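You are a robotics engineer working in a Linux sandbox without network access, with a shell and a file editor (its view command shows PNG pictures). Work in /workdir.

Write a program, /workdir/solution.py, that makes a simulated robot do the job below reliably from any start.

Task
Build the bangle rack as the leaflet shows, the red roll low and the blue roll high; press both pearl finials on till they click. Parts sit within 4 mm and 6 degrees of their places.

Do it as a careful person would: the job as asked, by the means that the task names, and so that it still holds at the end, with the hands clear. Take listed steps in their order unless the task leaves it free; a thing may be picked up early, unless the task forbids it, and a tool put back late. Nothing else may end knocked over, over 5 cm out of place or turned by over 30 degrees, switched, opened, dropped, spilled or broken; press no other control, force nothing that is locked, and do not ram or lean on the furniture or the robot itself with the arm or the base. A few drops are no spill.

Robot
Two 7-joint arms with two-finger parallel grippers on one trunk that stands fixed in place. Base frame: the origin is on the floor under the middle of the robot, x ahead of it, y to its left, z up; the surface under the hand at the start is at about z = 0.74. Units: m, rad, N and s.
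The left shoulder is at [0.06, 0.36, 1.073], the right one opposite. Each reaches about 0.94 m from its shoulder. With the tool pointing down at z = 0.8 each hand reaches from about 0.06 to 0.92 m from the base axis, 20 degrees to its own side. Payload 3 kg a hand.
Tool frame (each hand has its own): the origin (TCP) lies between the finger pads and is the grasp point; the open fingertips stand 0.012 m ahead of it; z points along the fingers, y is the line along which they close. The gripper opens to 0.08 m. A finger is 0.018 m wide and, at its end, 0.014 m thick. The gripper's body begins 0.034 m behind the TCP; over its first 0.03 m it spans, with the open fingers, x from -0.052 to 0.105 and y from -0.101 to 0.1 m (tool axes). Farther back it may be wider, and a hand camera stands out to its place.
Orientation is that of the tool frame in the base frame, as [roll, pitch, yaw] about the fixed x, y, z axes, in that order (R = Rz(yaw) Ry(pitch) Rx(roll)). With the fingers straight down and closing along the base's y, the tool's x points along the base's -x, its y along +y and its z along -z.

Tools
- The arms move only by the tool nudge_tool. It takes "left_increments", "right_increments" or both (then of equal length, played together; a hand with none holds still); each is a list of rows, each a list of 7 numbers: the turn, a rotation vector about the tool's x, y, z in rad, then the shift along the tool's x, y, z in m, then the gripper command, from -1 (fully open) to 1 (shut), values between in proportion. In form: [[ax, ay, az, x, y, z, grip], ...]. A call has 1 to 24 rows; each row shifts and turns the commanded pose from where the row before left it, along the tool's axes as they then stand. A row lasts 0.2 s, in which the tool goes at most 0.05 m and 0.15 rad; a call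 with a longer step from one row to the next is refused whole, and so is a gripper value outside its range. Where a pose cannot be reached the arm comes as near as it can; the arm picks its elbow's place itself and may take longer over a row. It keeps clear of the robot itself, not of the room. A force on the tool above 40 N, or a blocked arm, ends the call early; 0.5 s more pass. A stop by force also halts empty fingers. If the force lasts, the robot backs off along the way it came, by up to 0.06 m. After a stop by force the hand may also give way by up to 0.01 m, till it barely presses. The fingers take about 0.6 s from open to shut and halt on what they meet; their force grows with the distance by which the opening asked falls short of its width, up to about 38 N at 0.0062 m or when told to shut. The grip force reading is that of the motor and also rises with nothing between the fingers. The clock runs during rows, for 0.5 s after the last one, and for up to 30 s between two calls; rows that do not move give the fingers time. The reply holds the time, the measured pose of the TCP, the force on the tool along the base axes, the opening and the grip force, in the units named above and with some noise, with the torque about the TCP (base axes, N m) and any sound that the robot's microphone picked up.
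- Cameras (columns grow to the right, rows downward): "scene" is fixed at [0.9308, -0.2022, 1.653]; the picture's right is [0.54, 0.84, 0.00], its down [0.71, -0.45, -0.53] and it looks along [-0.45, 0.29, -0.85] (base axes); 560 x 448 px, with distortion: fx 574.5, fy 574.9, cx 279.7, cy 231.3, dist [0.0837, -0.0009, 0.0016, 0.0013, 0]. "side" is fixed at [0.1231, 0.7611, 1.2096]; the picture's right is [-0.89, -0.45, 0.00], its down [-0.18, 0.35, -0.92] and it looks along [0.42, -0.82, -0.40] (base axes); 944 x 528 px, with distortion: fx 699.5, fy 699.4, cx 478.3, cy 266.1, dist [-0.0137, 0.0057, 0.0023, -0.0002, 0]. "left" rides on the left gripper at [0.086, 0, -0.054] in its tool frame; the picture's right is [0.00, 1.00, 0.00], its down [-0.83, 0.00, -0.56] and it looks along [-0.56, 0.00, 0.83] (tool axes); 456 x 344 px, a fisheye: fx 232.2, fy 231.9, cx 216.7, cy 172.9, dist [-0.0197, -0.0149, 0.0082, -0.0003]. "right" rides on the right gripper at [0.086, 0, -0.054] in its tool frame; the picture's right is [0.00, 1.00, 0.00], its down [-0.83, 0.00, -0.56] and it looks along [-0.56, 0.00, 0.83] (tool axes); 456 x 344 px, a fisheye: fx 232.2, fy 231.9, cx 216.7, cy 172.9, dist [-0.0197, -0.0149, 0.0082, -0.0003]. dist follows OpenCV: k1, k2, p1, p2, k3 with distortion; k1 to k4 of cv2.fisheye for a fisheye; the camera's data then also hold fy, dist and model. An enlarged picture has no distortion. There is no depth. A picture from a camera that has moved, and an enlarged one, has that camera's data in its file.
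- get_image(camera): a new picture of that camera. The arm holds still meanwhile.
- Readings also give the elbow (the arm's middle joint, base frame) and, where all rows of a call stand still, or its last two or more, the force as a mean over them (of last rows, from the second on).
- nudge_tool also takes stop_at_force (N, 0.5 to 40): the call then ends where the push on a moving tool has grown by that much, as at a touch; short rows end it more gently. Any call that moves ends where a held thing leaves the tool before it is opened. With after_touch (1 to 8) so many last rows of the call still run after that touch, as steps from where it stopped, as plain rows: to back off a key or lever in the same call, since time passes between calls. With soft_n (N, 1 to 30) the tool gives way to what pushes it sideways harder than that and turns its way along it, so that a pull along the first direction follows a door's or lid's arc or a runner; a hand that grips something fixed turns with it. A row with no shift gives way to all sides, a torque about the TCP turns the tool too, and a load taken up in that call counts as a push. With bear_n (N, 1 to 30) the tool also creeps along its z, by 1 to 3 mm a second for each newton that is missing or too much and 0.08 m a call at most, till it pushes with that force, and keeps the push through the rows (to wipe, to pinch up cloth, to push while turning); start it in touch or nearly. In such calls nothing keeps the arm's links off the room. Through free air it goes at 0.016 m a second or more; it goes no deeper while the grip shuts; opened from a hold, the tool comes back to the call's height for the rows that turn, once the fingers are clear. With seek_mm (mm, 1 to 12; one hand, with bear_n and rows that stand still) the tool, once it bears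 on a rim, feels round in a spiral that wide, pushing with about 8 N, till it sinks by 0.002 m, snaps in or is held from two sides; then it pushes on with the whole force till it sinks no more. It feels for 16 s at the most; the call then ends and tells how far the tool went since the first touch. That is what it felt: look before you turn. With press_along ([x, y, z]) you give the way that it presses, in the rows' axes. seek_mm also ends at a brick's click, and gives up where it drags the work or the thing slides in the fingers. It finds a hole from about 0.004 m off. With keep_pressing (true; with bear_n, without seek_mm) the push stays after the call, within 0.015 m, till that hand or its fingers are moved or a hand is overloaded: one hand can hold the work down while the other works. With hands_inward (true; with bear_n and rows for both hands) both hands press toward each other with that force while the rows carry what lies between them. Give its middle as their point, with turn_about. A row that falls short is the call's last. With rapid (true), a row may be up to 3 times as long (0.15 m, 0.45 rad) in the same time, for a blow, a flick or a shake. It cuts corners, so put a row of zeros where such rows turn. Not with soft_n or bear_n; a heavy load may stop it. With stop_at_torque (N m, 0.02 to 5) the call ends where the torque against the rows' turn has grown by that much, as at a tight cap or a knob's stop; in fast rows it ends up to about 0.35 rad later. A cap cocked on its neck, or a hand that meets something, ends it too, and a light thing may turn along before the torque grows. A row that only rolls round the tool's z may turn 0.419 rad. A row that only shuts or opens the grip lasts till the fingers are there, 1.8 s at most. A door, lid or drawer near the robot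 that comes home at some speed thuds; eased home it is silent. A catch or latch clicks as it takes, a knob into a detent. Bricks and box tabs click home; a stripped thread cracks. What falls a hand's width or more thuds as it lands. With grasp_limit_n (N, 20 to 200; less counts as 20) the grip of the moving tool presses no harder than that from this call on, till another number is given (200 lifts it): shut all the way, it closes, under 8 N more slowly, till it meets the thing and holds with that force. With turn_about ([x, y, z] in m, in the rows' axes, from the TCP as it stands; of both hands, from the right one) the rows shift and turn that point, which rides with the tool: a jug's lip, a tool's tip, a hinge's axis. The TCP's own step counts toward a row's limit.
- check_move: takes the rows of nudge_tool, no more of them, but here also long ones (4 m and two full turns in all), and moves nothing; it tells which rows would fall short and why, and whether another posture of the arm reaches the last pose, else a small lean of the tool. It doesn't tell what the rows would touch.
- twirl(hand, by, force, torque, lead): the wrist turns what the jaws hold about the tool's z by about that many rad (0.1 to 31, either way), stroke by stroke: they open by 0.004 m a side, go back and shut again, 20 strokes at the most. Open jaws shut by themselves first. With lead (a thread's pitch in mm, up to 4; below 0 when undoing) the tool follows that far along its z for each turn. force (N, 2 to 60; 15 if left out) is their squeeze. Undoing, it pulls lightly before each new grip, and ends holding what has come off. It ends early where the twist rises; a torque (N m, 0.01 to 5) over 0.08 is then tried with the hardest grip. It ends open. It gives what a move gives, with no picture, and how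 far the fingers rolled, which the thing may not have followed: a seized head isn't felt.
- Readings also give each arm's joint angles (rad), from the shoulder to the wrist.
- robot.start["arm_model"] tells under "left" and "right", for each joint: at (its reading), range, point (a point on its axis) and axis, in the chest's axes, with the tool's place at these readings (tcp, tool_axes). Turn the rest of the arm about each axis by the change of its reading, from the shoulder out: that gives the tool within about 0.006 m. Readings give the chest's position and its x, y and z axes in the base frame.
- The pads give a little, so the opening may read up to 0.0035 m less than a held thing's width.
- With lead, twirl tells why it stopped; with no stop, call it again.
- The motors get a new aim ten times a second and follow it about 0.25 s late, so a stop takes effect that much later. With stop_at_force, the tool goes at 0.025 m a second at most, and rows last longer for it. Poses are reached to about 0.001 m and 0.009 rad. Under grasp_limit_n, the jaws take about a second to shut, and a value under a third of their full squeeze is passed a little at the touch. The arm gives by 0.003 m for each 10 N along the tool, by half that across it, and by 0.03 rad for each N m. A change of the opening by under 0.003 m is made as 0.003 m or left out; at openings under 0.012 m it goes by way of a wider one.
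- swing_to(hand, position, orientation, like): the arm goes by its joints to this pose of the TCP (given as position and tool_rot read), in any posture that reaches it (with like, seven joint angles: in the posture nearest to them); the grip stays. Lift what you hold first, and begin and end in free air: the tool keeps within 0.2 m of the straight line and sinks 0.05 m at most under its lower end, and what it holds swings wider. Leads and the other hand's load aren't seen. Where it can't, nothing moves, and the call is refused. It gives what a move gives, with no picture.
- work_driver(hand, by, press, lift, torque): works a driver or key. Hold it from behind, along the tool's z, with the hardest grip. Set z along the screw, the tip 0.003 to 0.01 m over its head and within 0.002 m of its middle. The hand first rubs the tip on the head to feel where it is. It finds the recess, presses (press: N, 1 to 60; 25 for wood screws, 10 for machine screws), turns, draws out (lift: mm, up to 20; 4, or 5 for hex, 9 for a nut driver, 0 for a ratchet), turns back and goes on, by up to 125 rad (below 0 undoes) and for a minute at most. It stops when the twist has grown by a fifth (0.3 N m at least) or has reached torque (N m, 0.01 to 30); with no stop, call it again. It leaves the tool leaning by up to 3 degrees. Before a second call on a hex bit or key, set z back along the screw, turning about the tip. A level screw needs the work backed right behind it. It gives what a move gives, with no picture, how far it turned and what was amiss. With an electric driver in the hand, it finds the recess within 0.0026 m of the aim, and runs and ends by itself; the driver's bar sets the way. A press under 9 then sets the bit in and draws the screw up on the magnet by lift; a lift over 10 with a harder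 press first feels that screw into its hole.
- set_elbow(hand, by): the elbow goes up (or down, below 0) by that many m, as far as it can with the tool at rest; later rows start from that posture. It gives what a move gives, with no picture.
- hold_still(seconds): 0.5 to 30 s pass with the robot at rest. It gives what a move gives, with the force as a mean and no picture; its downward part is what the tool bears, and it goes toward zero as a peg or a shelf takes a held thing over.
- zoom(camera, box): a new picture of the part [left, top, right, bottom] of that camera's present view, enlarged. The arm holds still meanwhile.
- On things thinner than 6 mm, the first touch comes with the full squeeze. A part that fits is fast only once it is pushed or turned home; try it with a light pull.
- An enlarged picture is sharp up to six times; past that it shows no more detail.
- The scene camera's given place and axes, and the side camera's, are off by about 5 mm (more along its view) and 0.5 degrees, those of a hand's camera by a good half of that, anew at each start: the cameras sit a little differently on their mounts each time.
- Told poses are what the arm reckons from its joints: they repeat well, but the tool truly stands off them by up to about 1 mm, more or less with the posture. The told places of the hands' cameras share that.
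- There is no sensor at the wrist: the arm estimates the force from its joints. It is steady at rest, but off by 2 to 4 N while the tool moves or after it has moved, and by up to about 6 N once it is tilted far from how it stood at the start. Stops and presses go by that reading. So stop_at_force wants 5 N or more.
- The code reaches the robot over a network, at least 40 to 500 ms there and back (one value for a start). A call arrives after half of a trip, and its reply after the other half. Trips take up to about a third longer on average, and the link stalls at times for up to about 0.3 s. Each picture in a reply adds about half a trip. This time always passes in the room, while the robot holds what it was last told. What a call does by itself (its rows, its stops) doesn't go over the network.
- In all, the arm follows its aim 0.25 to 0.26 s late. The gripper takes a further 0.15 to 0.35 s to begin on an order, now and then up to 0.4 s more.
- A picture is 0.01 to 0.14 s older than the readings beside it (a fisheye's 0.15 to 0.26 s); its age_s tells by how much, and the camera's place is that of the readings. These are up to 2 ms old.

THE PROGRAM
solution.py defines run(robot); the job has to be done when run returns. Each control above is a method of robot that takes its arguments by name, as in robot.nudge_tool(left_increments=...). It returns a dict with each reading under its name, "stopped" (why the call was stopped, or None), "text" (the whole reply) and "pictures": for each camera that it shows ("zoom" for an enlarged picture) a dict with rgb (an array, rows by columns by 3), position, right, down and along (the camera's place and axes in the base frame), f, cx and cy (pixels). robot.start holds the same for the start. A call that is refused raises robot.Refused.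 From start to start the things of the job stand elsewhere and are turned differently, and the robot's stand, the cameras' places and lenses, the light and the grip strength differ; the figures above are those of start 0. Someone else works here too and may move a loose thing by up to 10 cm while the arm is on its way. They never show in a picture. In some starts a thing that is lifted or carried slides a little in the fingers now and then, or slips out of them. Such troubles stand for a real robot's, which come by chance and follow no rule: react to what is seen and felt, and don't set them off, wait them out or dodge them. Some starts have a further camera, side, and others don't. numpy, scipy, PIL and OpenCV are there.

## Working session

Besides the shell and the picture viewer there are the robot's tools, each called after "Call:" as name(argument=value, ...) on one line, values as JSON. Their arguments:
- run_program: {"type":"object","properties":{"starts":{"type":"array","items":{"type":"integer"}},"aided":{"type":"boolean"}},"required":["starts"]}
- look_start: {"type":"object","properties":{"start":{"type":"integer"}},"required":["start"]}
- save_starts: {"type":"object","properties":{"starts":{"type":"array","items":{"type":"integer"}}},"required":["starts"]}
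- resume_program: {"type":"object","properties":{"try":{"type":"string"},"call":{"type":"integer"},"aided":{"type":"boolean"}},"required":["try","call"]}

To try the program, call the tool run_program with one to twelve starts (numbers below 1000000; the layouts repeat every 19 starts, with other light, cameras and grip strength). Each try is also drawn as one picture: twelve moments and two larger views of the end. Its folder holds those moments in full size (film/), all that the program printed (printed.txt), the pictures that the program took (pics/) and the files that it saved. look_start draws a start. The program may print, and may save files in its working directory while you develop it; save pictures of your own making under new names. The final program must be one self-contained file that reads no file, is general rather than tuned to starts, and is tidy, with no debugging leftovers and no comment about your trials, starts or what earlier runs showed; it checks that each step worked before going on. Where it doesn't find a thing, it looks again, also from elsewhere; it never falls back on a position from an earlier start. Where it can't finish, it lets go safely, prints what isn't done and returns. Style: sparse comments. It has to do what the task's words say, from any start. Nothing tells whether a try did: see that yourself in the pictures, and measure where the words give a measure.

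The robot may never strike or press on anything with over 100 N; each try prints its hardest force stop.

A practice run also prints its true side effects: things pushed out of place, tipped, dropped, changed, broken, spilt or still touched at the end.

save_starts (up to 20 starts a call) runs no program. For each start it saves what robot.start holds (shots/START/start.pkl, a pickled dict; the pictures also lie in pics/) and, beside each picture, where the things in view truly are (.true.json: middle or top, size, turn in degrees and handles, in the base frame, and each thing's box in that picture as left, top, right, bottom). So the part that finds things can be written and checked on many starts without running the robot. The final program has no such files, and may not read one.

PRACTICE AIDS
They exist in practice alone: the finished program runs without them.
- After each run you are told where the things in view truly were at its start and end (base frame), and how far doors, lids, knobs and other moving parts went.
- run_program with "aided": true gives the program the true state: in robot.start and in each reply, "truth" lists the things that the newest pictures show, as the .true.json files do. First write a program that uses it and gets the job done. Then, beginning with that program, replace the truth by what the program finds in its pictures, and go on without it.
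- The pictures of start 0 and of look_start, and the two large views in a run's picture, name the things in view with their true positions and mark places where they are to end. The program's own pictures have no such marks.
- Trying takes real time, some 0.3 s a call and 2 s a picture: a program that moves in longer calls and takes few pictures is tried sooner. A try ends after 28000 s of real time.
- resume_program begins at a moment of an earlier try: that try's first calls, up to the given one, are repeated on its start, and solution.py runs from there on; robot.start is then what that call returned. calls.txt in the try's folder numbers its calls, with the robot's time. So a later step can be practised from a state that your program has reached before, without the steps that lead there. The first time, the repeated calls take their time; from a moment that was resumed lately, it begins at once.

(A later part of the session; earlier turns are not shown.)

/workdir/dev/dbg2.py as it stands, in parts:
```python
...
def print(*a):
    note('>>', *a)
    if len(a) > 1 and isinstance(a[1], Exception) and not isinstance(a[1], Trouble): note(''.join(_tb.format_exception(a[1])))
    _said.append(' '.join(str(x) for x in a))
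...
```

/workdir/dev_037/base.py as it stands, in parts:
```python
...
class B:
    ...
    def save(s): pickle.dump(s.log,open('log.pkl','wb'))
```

Call:
run_program(starts=[50000,50001,50002,50003,50004,50005,50006,50007,50008,50009,50010,50011])

```text
start 50000: the program ran to its end; ended at 1197 s after 753 calls; force stops 0; side effects: none; picture: runs/050_start50000/film.png
truly, at the start (base frame, m): rack end middle [0.533, 0.14, 0.822], turned -90.0 degrees; rack end middle [0.523, -0.16, 0.822], turned 90.0 degrees; tie rail middle [0.378, -0.01, 0.766], turned -90.0 degrees; bangle roll middle [0.555, 0.172, 0.767], turned 0.0 degrees; bangle roll middle [0.607, -0.019, 0.767], turned 87.0 degrees; pearl finial middle [0.491, 0.296, 0.748], turned 59.0 degrees; pearl finial middle [0.431, -0.184, 0.76], turned -152.0 degrees; rack plinth middle [0.488, -0.01, 0.763], turned -90.0 degrees; grey work board middle [0.488, -0.01, 0.755], turned -90.0 degrees; bangle rack leaflet middle [0.801, 0.027, 0.873], turned -84.0 degrees
truly, at the end (base frame, m): rack end middle [0.493, 0.065, 0.826], turned -90.0 degrees; rack end middle [0.493, -0.085, 0.827], turned -90.0 degrees; tie rail middle [0.488, -0.01, 0.855], turned -90.0 degrees; bangle roll middle [0.446, -0.012, 0.839], turned -90.0 degrees; bangle roll middle [0.53, -0.01, 0.879], turned 90.0 degrees; pearl finial middle [0.548, 0.065, 0.897], turned -23.0 degrees; pearl finial middle [0.548, -0.084, 0.897], turned -115.0 degrees
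trouble: the right hand was stopped: stopped in row 8 (right hand): the held thing left the tool; the commanded pose is now the measured one
trouble: the right hand was stopped: stopped in row 2 (right hand): the held thing left the tool; the commanded pose is now the measured one
the rack is built

start 50001: the program ran to its end; ended at 935 s after 577 calls; force stops 0; side effects: none; picture: runs/050_start50001/film.png
truly, at the start (base frame, m): rack end middle [0.483, 0.19, 0.822], turned -90.0 degrees; rack end middle [0.473, -0.11, 0.822], turned 90.0 degrees; tie rail middle [0.328, 0.04, 0.766], turned -90.0 degrees; bangle roll middle [0.476, 0.242, 0.767], turned -175.0 degrees; bangle roll middle [0.485, -0.149, 0.767], turned 169.0 degrees; pearl finial middle [0.541, 0.077, 0.76], turned 31.0 degrees; pearl finial middle [0.244, -0.124, 0.748], turned 98.0 degrees; bangle rack leaflet middle [0.714, -0.011, 0.873], turned -84.0 degrees; rack plinth middle [0.438, 0.04, 0.763], turned -90.0 degrees; grey work board middle [0.438, 0.04, 0.755], turned -90.0 degrees
truly, at the end (base frame, m): rack end middle [0.443, 0.115, 0.826], turned -90.0 degrees; rack end middle [0.443, -0.034, 0.827], turned -90.0 degrees; tie rail middle [0.439, 0.04, 0.855], turned -90.0 degrees; bangle roll middle [0.397, 0.041, 0.839], turned 90.0 degrees; bangle roll middle [0.481, 0.04, 0.879], turned 90.0 degrees; pearl finial middle [0.498, 0.115, 0.897], turned 27.0 degrees; pearl finial middle [0.498, -0.034, 0.897], turned 158.0 degrees
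the rack is built

start 50002: the program ran to its end; ended at 862 s after 455 calls; force stops 0; side effects: none; picture: runs/050_start50002/film.png
truly, at the start (base frame, m): rack end middle [0.633, 0.09, 0.822], turned -90.0 degrees; rack end middle [0.623, -0.21, 0.822], turned 90.0 degrees; tie rail middle [0.478, -0.06, 0.766], turned -90.0 degrees; bangle roll middle [0.573, 0.136, 0.767], turned 167.0 degrees; bangle roll middle [0.532, -0.26, 0.767], turned -169.0 degrees; pearl finial middle [0.706, -0.032, 0.76], turned 39.0 degrees; pearl finial middle [0.655, -0.337, 0.76], turned 154.0 degrees; rack plinth middle [0.588, -0.06, 0.763], turned -90.0 degrees; grey work board middle [0.588, -0.06, 0.755], turned -90.0 degrees
truly, at the end (base frame, m): rack end middle [0.593, 0.015, 0.826], turned -90.0 degrees; rack end middle [0.594, -0.135, 0.826], turned -90.0 degrees; tie rail middle [0.589, -0.06, 0.855], turned -90.0 degrees; bangle roll middle [0.547, -0.061, 0.839], turned 90.0 degrees; bangle roll middle [0.631, -0.061, 0.879], turned -90.0 degrees; pearl finial middle [0.648, 0.015, 0.897], turned 54.0 degrees; pearl finial middle [0.649, -0.135, 0.897], turned 154.0 degrees
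trouble: the tie rail cannot be put down as it is held
trouble: the tie rail cannot be put down as it is held
the rack is built

start 50003: the program ran to its end; ended at 603 s after 389 calls; force stops 0; side effects: none; picture: runs/050_start50003/film.png
truly, at the start (base frame, m): rack end middle [0.583, 0.09, 0.822], turned -90.0 degrees; rack end middle [0.573, -0.21, 0.822], turned 90.0 degrees; tie rail middle [0.428, -0.06, 0.766], turned -90.0 degrees; bangle roll middle [0.436, 0.142, 0.767], turned -177.0 degrees; bangle roll middle [0.528, -0.354, 0.765], turned 82.0 degrees; pearl finial middle [0.403, 0.004, 0.76], turned 177.0 degrees; pearl finial middle [0.422, -0.18, 0.76], turned -72.0 degrees; rack plinth middle [0.538, -0.06, 0.763], turned -90.0 degrees; grey work board middle [0.538, -0.06, 0.755], turned -90.0 degrees; bangle rack leaflet middle [0.855, -0.056, 0.873], turned -106.0 degrees
truly, at the end (base frame, m): rack end middle [0.543, 0.015, 0.826], turned -90.0 degrees; rack end middle [0.543, -0.135, 0.826], turned -90.0 degrees; tie rail middle [0.538, -0.06, 0.855], turned -90.0 degrees; bangle roll middle [0.497, -0.06, 0.839], turned -90.0 degrees; bangle roll middle [0.581, -0.059, 0.879], turned 90.0 degrees; pearl finial middle [0.598, 0.015, 0.897], turned -157.0 degrees; pearl finial middle [0.598, -0.135, 0.897], turned -100.0 degrees
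the rack is built

start 50004: the program ran to its end; ended at 969 s after 635 calls; force stops 0; side effects: none; picture: runs/050_start50004/film.png
truly, at the start (base frame, m): rack end middle [0.683, 0.09, 0.822], turned -90.0 degrees; rack end middle [0.673, -0.21, 0.822], turned 90.0 degrees; tie rail middle [0.528, -0.06, 0.766], turned -90.0 degrees; bangle roll middle [0.59, 0.145, 0.767], turned -12.0 degrees; bangle roll middle [0.572, -0.333, 0.767], turned 87.0 degrees; pearl finial middle [0.72, 0.261, 0.748], turned 47.0 degrees; pearl finial middle [0.748, -0.161, 0.76], turned 60.0 degrees; rack plinth middle [0.638, -0.06, 0.763], turned -90.0 degrees; grey work board middle [0.638, -0.06, 0.755], turned -90.0 degrees; bangle rack leaflet middle [0.948, -0.12, 0.873], turned -96.0 degrees
truly, at the end (base frame, m): rack end middle [0.643, 0.015, 0.826], turned -90.0 degrees; rack end middle [0.644, -0.135, 0.826], turned -90.0 degrees; tie rail middle [0.639, -0.06, 0.855], turned -90.0 degrees; bangle roll middle [0.597, -0.06, 0.839], turned -90.0 degrees; bangle roll middle [0.681, -0.06, 0.879], turned 90.0 degrees; pearl finial middle [0.698, 0.015, 0.897], turned 64.0 degrees; pearl finial middle [0.699, -0.135, 0.897], turned 61.0 degrees
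trouble: the left hand was stopped: stopped in row 2 (left hand): the held thing left the tool; the commanded pose is now the measured one
trouble: the finial is not seen where it lay
the rack is built

start 50005: the program ran to its end; ended at 753 s after 414 calls; force stops 0; side effects: none; picture: runs/050_start50005/film.png
truly, at the start (base frame, m): rack end middle [0.583, 0.19, 0.822], turned -90.0 degrees; rack end middle [0.573, -0.11, 0.822], turned 90.0 degrees; tie rail middle [0.428, 0.04, 0.766], turned -90.0 degrees; bangle roll middle [0.568, 0.267, 0.771], turned -169.0 degrees; bangle roll middle [0.466, -0.229, 0.767], turned 160.0 degrees; pearl finial middle [0.546, 0.331, 0.748], turned -104.0 degrees; pearl finial middle [0.605, 0.164, 0.76], turned -94.0 degrees; rack plinth middle [0.538, 0.04, 0.763], turned -90.0 degrees; grey work board middle [0.538, 0.04, 0.755], turned -90.0 degrees; bangle rack leaflet middle [0.84, 0.095, 0.873], turned -93.0 degrees
truly, at the end (base frame, m): rack end middle [0.543, 0.115, 0.827], turned -90.0 degrees; rack end middle [0.543, -0.035, 0.826], turned -90.0 degrees; tie rail middle [0.538, 0.039, 0.855], turned -90.0 degrees; bangle roll middle [0.496, 0.039, 0.839], turned 90.0 degrees; bangle roll middle [0.58, 0.04, 0.879], turned 90.0 degrees; pearl finial middle [0.598, 0.114, 0.897], turned -128.0 degrees; pearl finial middle [0.598, -0.035, 0.897], turned -97.0 degrees
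the rack is built

start 50006: the program ran to its end; ended at 914 s after 500 calls; force stops 0; side effects: none; picture: runs/050_start50006/film.png
truly, at the start (base frame, m): rack end middle [0.683, 0.19, 0.822], turned -90.0 degrees; rack end middle [0.673, -0.11, 0.822], turned 90.0 degrees; tie rail middle [0.528, 0.04, 0.766], turned -90.0 degrees; bangle roll middle [0.711, 0.314, 0.767], turned 155.0 degrees; bangle roll middle [0.639, -0.354, 0.755], turned 155.0 degrees; pearl finial middle [0.787, 0.128, 0.749], turned -157.0 degrees; pearl finial middle [0.76, 0.007, 0.76], turned 151.0 degrees; rack plinth middle [0.638, 0.04, 0.763], turned -90.0 degrees; grey work board middle [0.638, 0.04, 0.755], turned -90.0 degrees
truly, at the end (base frame, m): rack end middle [0.643, 0.115, 0.826], turned -90.0 degrees; rack end middle [0.643, -0.035, 0.826], turned -90.0 degrees; tie rail middle [0.639, 0.04, 0.855], turned -90.0 degrees; bangle roll middle [0.597, 0.04, 0.839], turned 90.0 degrees; bangle roll middle [0.68, 0.04, 0.879], turned 90.0 degrees; pearl finial middle [0.698, -0.035, 0.897], turned -157.0 degrees; pearl finial middle [0.698, 0.115, 0.897], turned 163.0 degrees
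the rack is built

start 50007: the program ran to its end; ended at 1022 s after 589 calls; force stops 0; side effects: none; picture: runs/050_start50007/film.png
truly, at the start (base frame, m): rack end middle [0.533, 0.19, 0.822], turned -90.0 degrees; rack end middle [0.523, -0.11, 0.822], turned 90.0 degrees; tie rail middle [0.378, 0.04, 0.766], turned -90.0 degrees; bangle roll middle [0.421, 0.317, 0.767], turned -5.0 degrees; bangle roll middle [0.382, -0.181, 0.767], turned 115.0 degrees; pearl finial middle [0.653, 0.193, 0.748], turned 116.0 degrees; pearl finial middle [0.424, 0.226, 0.76], turned 80.0 degrees; rack plinth middle [0.488, 0.04, 0.763], turned -90.0 degrees; grey work board middle [0.488, 0.04, 0.755], turned -90.0 degrees; bangle rack leaflet middle [0.759, -0.032, 0.873], turned -89.0 degrees
truly, at the end (base frame, m): rack end middle [0.494, 0.115, 0.827], turned -90.0 degrees; rack end middle [0.494, -0.035, 0.826], turned -90.0 degrees; tie rail middle [0.489, 0.04, 0.855], turned -90.0 degrees; bangle roll middle [0.447, 0.039, 0.839], turned -90.0 degrees; bangle roll middle [0.53, 0.041, 0.879], turned 90.0 degrees; pearl finial middle [0.549, 0.116, 0.897], turned -17.0 degrees; pearl finial middle [0.549, -0.035, 0.897], turned 81.0 degrees
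trouble: the blue roll slipped out of the fingers
trouble: the left hand was stopped: stopped in row 14 (left hand): the held thing left the tool; the commanded pose is now the measured one
trouble: the finial is not seen where it lay
the rack is built

start 50008: the program ran to its end; ended at 689 s after 402 calls; force stops 0; side effects: none; picture: runs/050_start50008/film.png
truly, at the start (base frame, m): rack end middle [0.583, 0.19, 0.822], turned -90.0 degrees; rack end middle [0.573, -0.11, 0.822], turned 90.0 degrees; tie rail middle [0.428, 0.04, 0.766], turned -90.0 degrees; bangle roll middle [0.508, 0.275, 0.771], turned -15.0 degrees; bangle roll middle [0.541, -0.255, 0.765], turned -95.0 degrees; pearl finial middle [0.387, 0.033, 0.748], turned 174.0 degrees; pearl finial middle [0.403, -0.006, 0.76], turned -99.0 degrees; rack plinth middle [0.538, 0.04, 0.763], turned -90.0 degrees; grey work board middle [0.538, 0.04, 0.755], turned -90.0 degrees; bangle rack leaflet middle [0.843, 0.131, 0.873], turned -89.0 degrees
truly, at the end (base frame, m): rack end middle [0.543, 0.115, 0.826], turned -90.0 degrees; rack end middle [0.543, -0.035, 0.826], turned -90.0 degrees; tie rail middle [0.539, 0.04, 0.855], turned -90.0 degrees; bangle roll middle [0.496, 0.04, 0.839], turned -90.0 degrees; bangle roll middle [0.58, 0.038, 0.879], turned -90.0 degrees; pearl finial middle [0.598, 0.115, 0.897], turned -160.0 degrees; pearl finial middle [0.598, -0.035, 0.897], turned -142.0 degrees
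the rack is built

start 50009: the program ran to its end; ended at 679 s after 443 calls; force stops 0; side effects: none; picture: runs/050_start50009/film.png
truly, at the start (base frame, m): rack end middle [0.583, 0.19, 0.822], turned -90.0 degrees; rack end middle [0.573, -0.11, 0.822], turned 90.0 degrees; tie rail middle [0.428, 0.04, 0.766], turned -90.0 degrees; bangle roll middle [0.523, 0.307, 0.767], turned 7.0 degrees; bangle roll middle [0.528, -0.17, 0.767], turned -13.0 degrees; pearl finial middle [0.664, 0.236, 0.76], turned -129.0 degrees; pearl finial middle [0.36, 0.125, 0.749], turned 56.0 degrees; rack plinth middle [0.538, 0.04, 0.763], turned -90.0 degrees; grey work board middle [0.538, 0.04, 0.755], turned -90.0 degrees; bangle rack leaflet middle [0.804, 0.103, 0.873], turned -88.0 degrees
truly, at the end (base frame, m): rack end middle [0.543, 0.115, 0.826], turned -90.0 degrees; rack end middle [0.543, -0.035, 0.826], turned -90.0 degrees; tie rail middle [0.539, 0.04, 0.855], turned -90.0 degrees; bangle roll middle [0.496, 0.039, 0.839], turned -90.0 degrees; bangle roll middle [0.581, 0.04, 0.879], turned -90.0 degrees; pearl finial middle [0.598, 0.115, 0.897], turned -117.0 degrees; pearl finial middle [0.598, -0.035, 0.897], turned -22.0 degrees
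the rack is built

start 50010: the program ran to its end; ended at 764 s after 498 calls; force stops 0; side effects: none; picture: runs/050_start50010/film.png
truly, at the start (base frame, m): rack end middle [0.533, 0.14, 0.822], turned -90.0 degrees; rack end middle [0.523, -0.16, 0.822], turned 90.0 degrees; tie rail middle [0.378, -0.01, 0.766], turned -90.0 degrees; bangle roll middle [0.553, 0.396, 0.755], turned -16.0 degrees; bangle roll middle [0.377, -0.235, 0.767], turned 56.0 degrees; pearl finial middle [0.323, 0.052, 0.748], turned -142.0 degrees; pearl finial middle [0.513, -0.304, 0.748], turned 60.0 degrees; bangle rack leaflet middle [0.801, -0.042, 0.873], turned -97.0 degrees; rack plinth middle [0.488, -0.01, 0.763], turned -90.0 degrees; grey work board middle [0.488, -0.01, 0.755], turned -90.0 degrees
truly, at the end (base frame, m): rack end middle [0.493, 0.065, 0.826], turned -90.0 degrees; rack end middle [0.493, -0.084, 0.827], turned -90.0 degrees; tie rail middle [0.489, -0.01, 0.855], turned -90.0 degrees; bangle roll middle [0.446, -0.01, 0.839], turned -90.0 degrees; bangle roll middle [0.531, -0.009, 0.879], turned 90.0 degrees; pearl finial middle [0.548, 0.065, 0.897], turned 143.0 degrees; pearl finial middle [0.548, -0.084, 0.897], turned 121.0 degrees
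the rack is built

start 50011: the program ran to its end; ended at 605 s after 394 calls; force stops 0; side effects: none; picture: runs/050_start50011/film.png
truly, at the start (base frame, m): rack end middle [0.583, 0.09, 0.822], turned -90.0 degrees; rack end middle [0.573, -0.21, 0.822], turned 90.0 degrees; tie rail middle [0.428, -0.06, 0.766], turned -90.0 degrees; bangle roll middle [0.443, 0.2, 0.767], turned -123.0 degrees; bangle roll middle [0.558, -0.295, 0.77], turned 0.0 degrees; pearl finial middle [0.421, 0.07, 0.76], turned -61.0 degrees; pearl finial middle [0.542, -0.338, 0.76], turned -60.0 degrees; rack plinth middle [0.538, -0.06, 0.763], turned -90.0 degrees; bangle rack leaflet middle [0.796, -0.072, 0.873], turned -89.0 degrees; grey work board middle [0.538, -0.06, 0.755], turned -90.0 degrees
truly, at the end (base frame, m): rack end middle [0.543, 0.015, 0.826], turned -90.0 degrees; rack end middle [0.543, -0.135, 0.826], turned -90.0 degrees; tie rail middle [0.539, -0.06, 0.855], turned -90.0 degrees; bangle roll middle [0.497, -0.06, 0.839], turned -90.0 degrees; bangle roll middle [0.58, -0.058, 0.879], turned 90.0 degrees; pearl finial middle [0.598, 0.015, 0.897], turned -36.0 degrees; pearl finial middle [0.598, -0.135, 0.897], turned -62.0 degrees
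the rack is built
```

```bash
cd /workdir; cmp solution.py dev/final_050.py && echo same; wc -l solution.py; ls runs | tail -15; ls runs/050_start50000 runs/050_start50000/film
```

```text
same
2406 solution.py
049_start2014
049_start2019
049_start2020
050_start50000
050_start50001
050_start50002
050_start50003
050_start50004
050_start50005
050_start50006
050_start50007
050_start50008
050_start50009
050_start50010
050_start50011
runs/050_start50000:
calls.txt
film
film.png
pics
printed.txt
solution.py

runs/050_start50000/film:
00_0s.png
01_36s.png
02_83s.png
03_134s.png
04_195s.png
05_274s.png
06_428s.png
07_588s.png
08_726s.png
09_853s.png
10_1050s.png
11_1197s.png
```

```bash
cd /workdir; python3 - <<'E'
from PIL import Image
import glob
ims=[]
for d in sorted(glob.glob('runs/050_*')):
    f=sorted(glob.glob(d+'/film/11_*'))[0]
    im=Image.open(f); print(d,im.size)
    ims.append(im)
w,h=ims[0].size
s=480/w
W,H=int(w*s),int(h*s)
sh=Image.new('RGB',(W*4,H*3))
for i,im in enumerate(ims): sh.paste(im.resize((W,H)),((i%4)*W,(i//4)*H))
sh.save('/tmp/sheet050.png')
E
cat runs/050_start50002/printed.txt
```

```text
runs/050_start50000 (640, 400)
runs/050_start50001 (640, 400)
runs/050_start50002 (640, 400)
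runs/050_start50003 (640, 400)
runs/050_start50004 (640, 400)
runs/050_start50005 (640, 400)
runs/050_start50006 (640, 400)
runs/050_start50007 (640, 400)
runs/050_start50008 (640, 400)
runs/050_start50009 (640, 400)
runs/050_start50010 (640, 400)
runs/050_start50011 (640, 400)
trouble: the tie rail cannot be put down as it is held
trouble: the tie rail cannot be put down as it is held
the rack is built
```

View /tmp/sheet050.png

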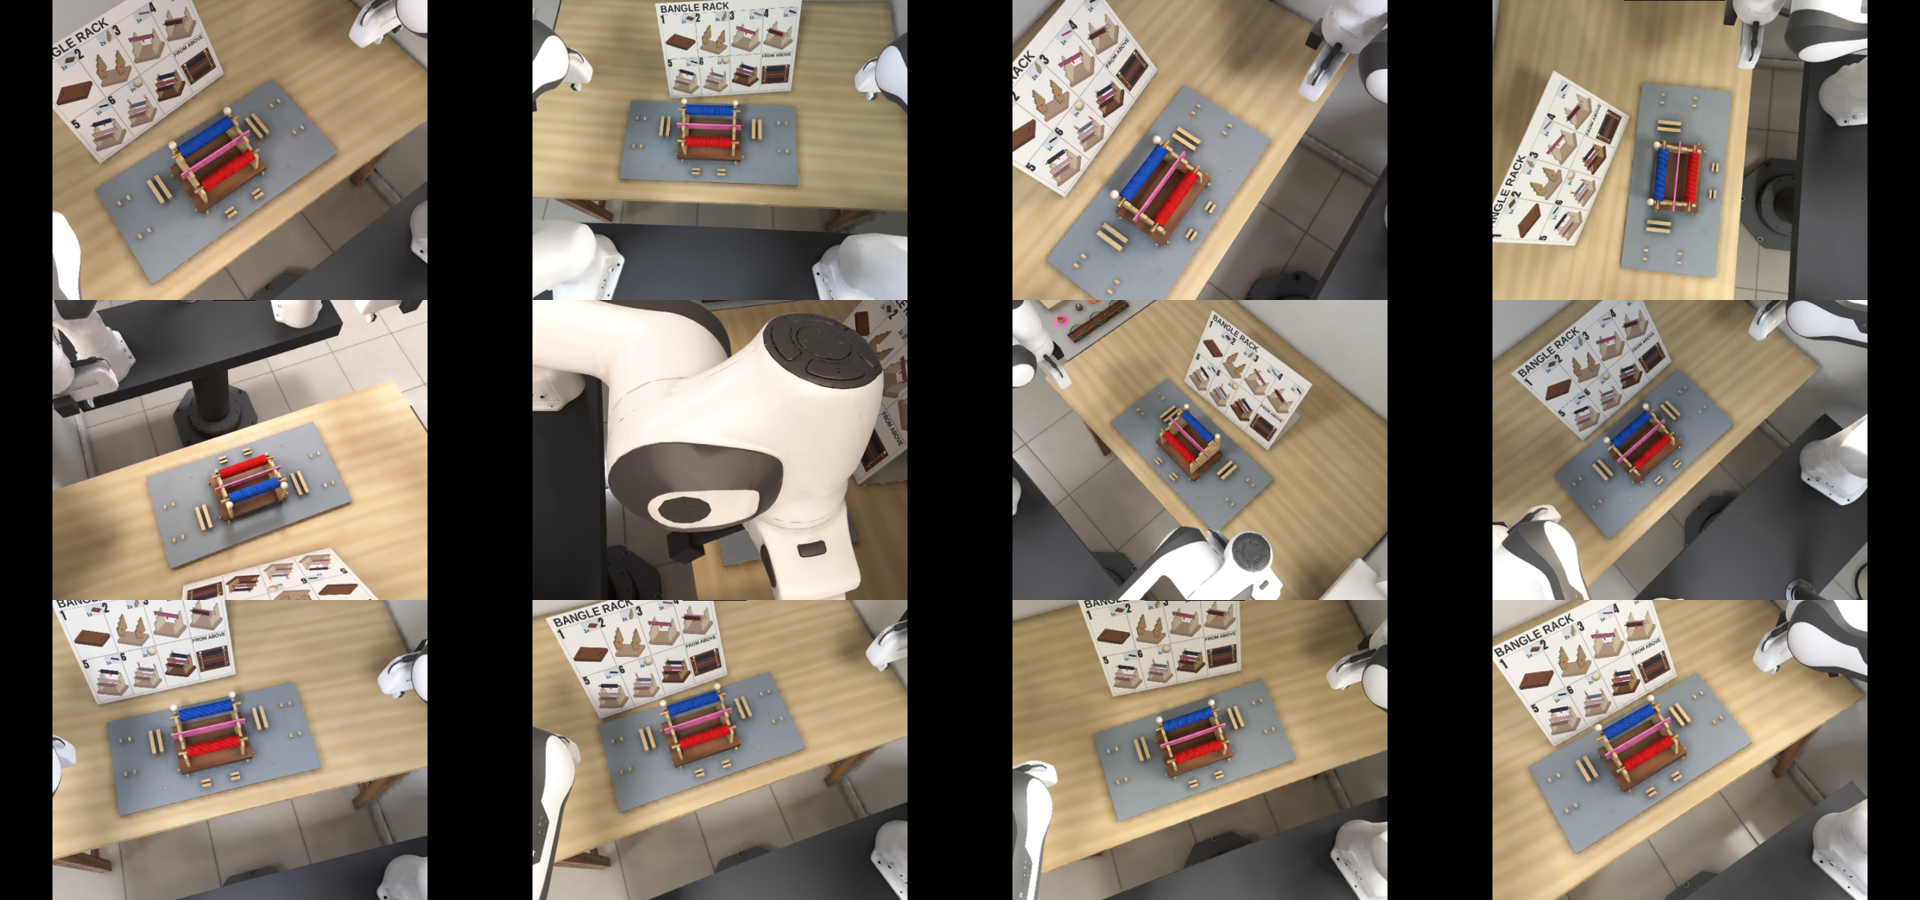

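View /workdir/runs/050_start50005/film.png

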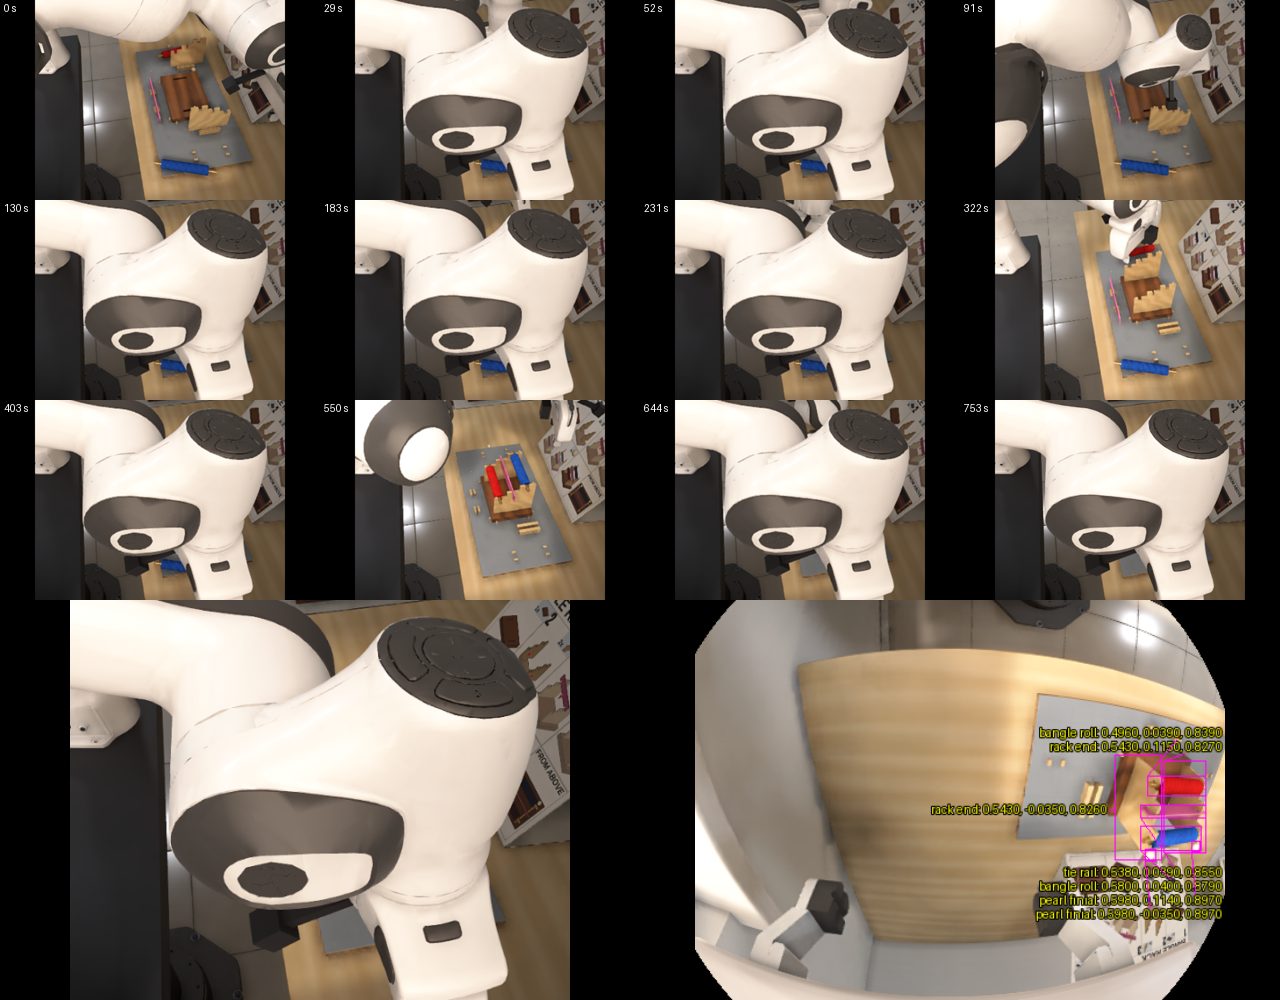

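View /workdir/runs/050_start50002/film.png

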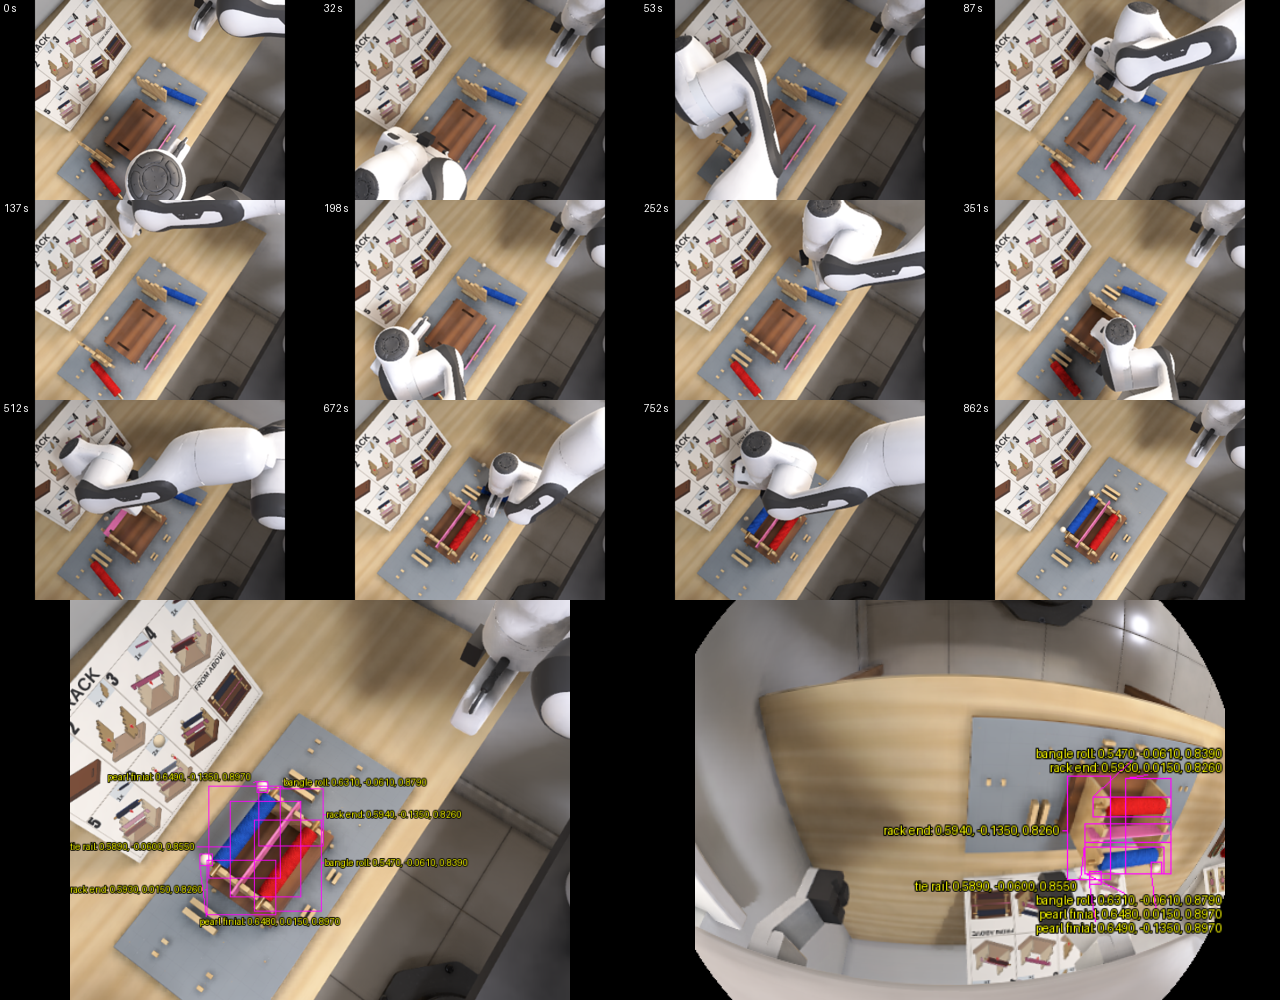

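```bash
cd /workdir; grep -n "cannot be put down" -B40 -A30 solution.py | sed -n 1,140p; wc -l runs/050_start50002/calls.txt
```

```text
2046-        if arm.touch(hand, 7) and norm(arm.tool[:3, 3] - hand[:3, 3]) > 2.5 * MM:
2047-            arm.go(hand @ back)
2048-            raise Trouble('the fingers met something on the way to the %s' % part.name)
2049-        arm.jaws(part.pinch)
2050-        grip = inv(arm.tool) @ part.gripped(hand)
2051-        grip[1, 3] -= (inv(arm.tool) @ hand)[1, 3]
2052-        if abs(part.skew(hand)) > 0.1:
2053-            arm.move(raised(arm.goal, 0.008), step=0.002)
2054-        if not (-4.5 * MM < arm.width - part.width_in(hand) < 1.5 * MM and part.held_by(arm)):
2055-            arm.jaws(plan.opening)
2056-            arm.go(hand @ back)
2057-            raise Trouble('the fingers did not close on the %s' % part.name)
2058-        part.failed_grasps.pop()
2059-        self.held, self.grip = (arm, part), grip
2060-        arm.go(arm.goal @ pose((0, 0, -slant)) if slant else raised(arm.goal, 0.03), step=0.015)
2061-        self.check_hold()
2062-
2063-    def check_hold(self):
2064-        """Looks at the held part and brings its pose up to date."""
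2065-        arm, part = self.held
2066-        part.pose = arm.tool @ self.grip
2067-        if part.held_by(arm):
2068-            near = part.points[norm(part.points - arm.camera_at(arm.tool)[:3, 3], axis=1) < 0.125]
2069-            view = arm.look(near if len(near) else part.points, 90)
2070-            part.pose = arm.tool @ self.grip
2071-            if part.in_hand(view, arm.tool, self.obstacles(part)):
2072-                self.grip = inv(arm.tool) @ part.pose
2073-        if not part.held_by(arm):
2074-            raise Trouble('the %s slipped out of the fingers' % part.name)
2075-
2076-    def bring(self, choices, height):
2077-        """Carries the held part over the best (cost, pose) goal of the first choice that has one; gives that pose."""
2078-        arm, part = self.held
2079-        part.pose = arm.tool @ self.grip
2080-        for goals in choices:
2081-            plan = best_plan([arm], part, [(0.0, arm.tool, 0.0)], goals, self.obstacles(part), True)
2082-            if plan:
2083-                vias = way_round(part.middle, plan.goal[:3, 3]) if isinstance(part, Finial) else []
2084-                self.carry(arm, part, raised(plan.goal @ inv(self.grip), height), vias)
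2085-                return plan.goal
2086:        raise Trouble('the %s cannot be put down as it is held' % part.name)
2087-
2088-    def let_go(self):
2089-        arm, part = self.held
2090-        part.pose = arm.tool @ self.grip
2091-        self.held = None
2092-        arm.jaws(part.width_in(arm.tool) + part.play)
2093-        arm.go(arm.goal @ pose((0, 0, -APPROACH)), step=0.015)
2094-
2095-    def set_down(self):
2096-        """At a resting place, or just over one if the fingers stand out too far, or else on the table as it is held."""
2097-        arm, part = self.held
2098-        places = self.resting_places(part)
2099-        lowest = min(gripper(0.08).lowest(arm.tool), part.shape.boxes.lowest(part.pose))
2100-        as_held = pose((*-part.middle[:2], MM - lowest)) @ part.pose
2101-        choices = [[(cost, raised(T, up)) for cost, T in places] for up in (0, 3 * MM, 6 * MM)]
2102-        on_table = [(0, placed(x, y, TABLE, yaw) @ as_held) for x, y in TABLE_SPOTS for yaw in YAWS]
2103-        choices.append(self.free(part, on_table))
2104-        goal = self.bring(choices, {Finial: 0.01, End: TAB + SAG}.get(type(part), 0.005 + SAG))
2105-        part.rests.append(goal)
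2106-        if isinstance(part, Plate) and goal[2, 2] > 0.999:
2107-            self.lower_in(goal)
2108-        else:
2109-            self.check_hold()
2110-            arm.touch(raised(goal @ inv(self.grip), -0.002), 5)
2111-        self.let_go()
2112-
2113-    def seen_goal(self, goal):
2114-        """The goal as this hand's camera finds it from the parts that make it."""
2115-        arm, part = self.held
2116-        ends = [end for end in self.ends if end.done and not isinstance(part, End)]
455 runs/050_start50002/calls.txt
```

```bash
cd /workdir; awk '{print substr($0,1,170)}' runs/050_start50002/calls.txt | sed -n 175,300p; sed -n 1940,2045p solution.py
```

```text
175 324.8 s swing_to
176 326.3 s nudge_tool
177 327.7 s hold_still
178 328.1 s zoom
179 330.1 s nudge_tool
180 333.7 s swing_to
181 335.2 s nudge_tool
182 336.6 s hold_still
183 337.0 s zoom
184 339.5 s nudge_tool
185 341.9 s swing_to
186 345.1 s swing_to
187 347.9 s nudge_tool
188 350.0 s nudge_tool
189 351.5 s hold_still
190 351.9 s zoom
191 353.2 s nudge_tool
192 356.5 s nudge_tool
193 357.8 s nudge_tool
194 359.1 s nudge_tool
195 360.6 s hold_still
196 361.0 s zoom
197 362.4 s nudge_tool
198 363.8 s hold_still
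199 364.2 s zoom
200 381.6 s nudge_tool
201 383.1 s hold_still
202 383.5 s zoom
203 385.9 s nudge_tool
204 387.3 s nudge_tool
205 388.6 s nudge_tool
206 390.2 s nudge_tool
207 391.7 s nudge_tool
208 393.4 s nudge_tool
209 395.8 s swing_to
210 397.2 s hold_still
211 397.7 s get_image
212 402.4 s swing_to
213 403.8 s hold_still
214 404.2 s zoom
215 411.7 s swing_to
216 413.0 s hold_still
217 413.5 s zoom
218 418.9 s nudge_tool
219 420.3 s hold_still
220 420.7 s zoom
221 423.4 s nudge_tool
222 425.4 s nudge_tool
223 426.8 s hold_still
224 427.2 s zoom
225 428.6 s nudge_tool
226 432.1 s nudge_tool
227 433.9 s nudge_tool
228 435.2 s nudge_tool
229 436.6 s hold_still
230 437.0 s zoom
231 438.4 s nudge_tool
232 439.7 s hold_still
233 440.2 s zoom
234 456.3 s nudge_tool
235 457.7 s hold_still
236 458.1 s zoom
237 460.5 s nudge_tool
238 463.0 s nudge_tool
239 464.5 s nudge_tool
240 466.3 s nudge_tool
241 468.0 s nudge_tool
242 469.5 s nudge_tool
243 471.2 s nudge_tool
244 473.9 s swing_to
245 475.2 s hold_still
246 475.7 s get_image
247 477.9 s nudge_tool
248 479.2 s hold_still
249 479.6 s zoom
250 485.8 s swing_to
251 487.2 s hold_still
252 487.8 s zoom
253 492.9 s nudge_tool
254 494.3 s hold_still
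255 494.6 s zoom
256 498.2 s swing_to
257 501.8 s swing_to
258 503.3 s nudge_tool
259 505.0 s nudge_tool
260 506.4 s hold_still
261 506.8 s zoom
262 508.1 s nudge_tool
263 511.6 s nudge_tool
264 513.1 s nudge_tool
265 514.5 s nudge_tool
266 515.9 s hold_still
267 516.3 s zoom
268 519.3 s nudge_tool
269 520.6 s hold_still
270 521.0 s zoom
271 521.7 s zoom
272 523.3 s nudge_tool
273 524.6 s hold_still
274 528.9 s nudge_tool
275 530.6 s nudge_tool
276 532.1 s hold_still
277 532.4 s zoom
278 534.0 s nudge_tool
279 535.4 s nudge_tool
280 537.1 s nudge_tool
281 539.0 s nudge_tool
282 542.4 s swing_to
283 543.8 s hold_still
284 544.2 s zoom
285 549.5 s swing_to
286 551.0 s hold_still
287 551.3 s zoom
288 557.8 s swing_to
289 560.6 s swing_to
290 562.1 s nudge_tool
291 563.6 s hold_still
292 564.0 s zoom
293 565.8 s nudge_tool
294 570.5 s swing_to
295 572.0 s nudge_tool
296 573.4 s hold_still
297 573.8 s zoom
298 575.7 s nudge_tool
299 578.3 s swing_to
300 580.5 s nudge_tool
        raise Trouble('the %s is not to be found' % part.name)

    def viewpoints(self, part, rays):
        """(arm, pose, ray) for clear looks at the part from a new side, the best first."""
        obstacles, blockers, body = self.obstacles(), self.obstacles(part), gripper(0.08)
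        points, middle, options = part.points[::max(1, len(part.points) // 40)], part.middle, []
        elevations = part.view_elevations[min(len(rays), len(part.view_elevations) - 1)]
        for arm, yaw, (rank, elevation) in product(self.arms, YAWS, enumerate(elevations)):
            T = arm.viewpoint(middle, yaw, elevation, part.view_distance)
            eye = arm.camera_at(T)[:3, 3]
            ray = unit(middle - eye)
            apart = min([norm(ray - other) for other in rays], default=2)
            hidden = blockers.hide(points + (eye - points) * 0.015, eye).mean()
            if apart > 0.3 and hidden < 0.4:
                cost = (3 * hidden + 0.5 * rank + part.view_cost(ray) + 2 * max(0, 0.85 - apart) + 0.5 * arm.parked
                        + 0.1 * arm.twist(T) + 0.5 * norm(T[:3, 3] - arm.goal[:3, 3]) + 4 * max(0, -arm.side * T[1, 3]))
                options += [(cost + 0.3 * abs(aside), arm, yaw, elevation, aside, ray) for aside in (0, 0.6, -0.6)]
        for _, arm, yaw, elevation, aside, ray in sorted(options, key=lambda o: o[0]):
            T = arm.viewpoint(middle, yaw, elevation, part.view_distance, aside)
            column = [raised(T, up) for up in np.arange(0, max(0.01, HIGH - T[2, 3]), 0.04)]
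            if body.clearance(column, obstacles).min() > 0.015 and max(strain(arm, T), strain(arm, column[-1])) < 0.7:
                yield arm, T, ray

    def close_look(self, part, rays):
        for arm, T, ray in islice(self.viewpoints(part, rays), 0, 24, 8):
            if self.go_to_look(arm, T):
                rays.append(ray)
                return arm.look(part.middle + (part.points - part.middle) * 1.1, 44)
        return None

    def study(self, part, earlier=()):
        """Close looks from several sides, till two agree; tells whether the part is there."""
        if isinstance(part, Finial):
            return self.study_finial(part)
        views, rays = list(earlier), []
        while len(rays) < 4:
            view, before = self.close_look(part, rays), part.pose
            if view is None:
                break
            views.append(view)
            if not self.make_out(part, views[-2:], [before], 0.5):
                return False
            if len(rays) > 1 and part.off([before]) < 8 * MM:
                break
        return bool(rays)

    def study_finial(self, part):
        """Finds its middle and the way its hole faces; a standing one is low and, from above, plain and round."""
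        sightings, rays, blockers = [], [], self.obstacles(part)
        part.hunch = np.zeros(3)
        while len(rays) < 5:
            view = self.close_look(part, rays)
            if view is None:
                break
            middle = find_ball(view, part.middle, 16 * MM if len(sightings) < 2 else 7 * MM, blockers)
            if middle is None:
                if len(rays) > 2 * len(sightings):
                    return False
                continue
            sightings.append((view, middle))
            p, miss = meeting(sightings)
            if miss > 3 * MM:
                return False
            part.lay(p)
            if len(sightings) < 2:
                continue
            hole, plainness = find_hole(sightings, blockers)
            low = p[2] - surface_at(p) < 8.7 * MM
            part.hunch = hole * (plainness > (0.12 if low else 0.04))
            if plainness > 0.33:
                part.lay(p, hole)
            stands = low and plainness < 0.12 and any(unit(view.place - p)[2] > 0.95 for view, _ in sightings)
            if stands or plainness > 1 or len(sightings) > 3 and not 0.25 < plainness < 0.6:
                break
        taken = [other.pose for other in self.finials if other is not part and other.pose is not None]
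        if len(sightings) < 2 or part.off(taken) < 12 * MM:
            return False
        return part.middle[2] - surface_at(part.middle) > 4 * MM and blockers.distance(part.middle[None])[0] < 14 * MM

    def locate(self, part):
        if part.pose is None or not self.study(part):
            self.search(part)

    # handling

    def confirm(self, arm, part):
        """A last look before the grasp; passed over where it has failed once at a place that closer looks upheld."""
        before, middle = part.pose, part.middle
        view = arm.look(middle + (part.points - middle) * 1.1, 60)
        if part.follow(view, self.obstacles(part), 4 * MM) and part.off([before]) < 5 * MM:
            return
        part.pose = before
        if norm(part.missed_at - middle) > 4 * MM:
            part.missed_at = middle
            raise Trouble('the %s is not seen where it lay' % part.name)

    def take(self, part, plan):
        straight, slanted = [room_costs(plan.hand[None], plan.opening, self.obstacles(part), s)[0] for s in (0, SLANT)]
        slant = SLANT if isinstance(part, Finial) and slanted < straight else 0
        arm, grip, back = plan.arm, inv(part.pose) @ plan.hand, pose((0, 0, -APPROACH - slant))
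        part.failed_grasps.append(plan.hand)
        self.travel(arm, raised(plan.hand @ back, 0.015))
        arm.jaws(plan.opening)
        self.confirm(arm, part)
        hand = part.pose @ grip
        arm.go(hand @ back)
```

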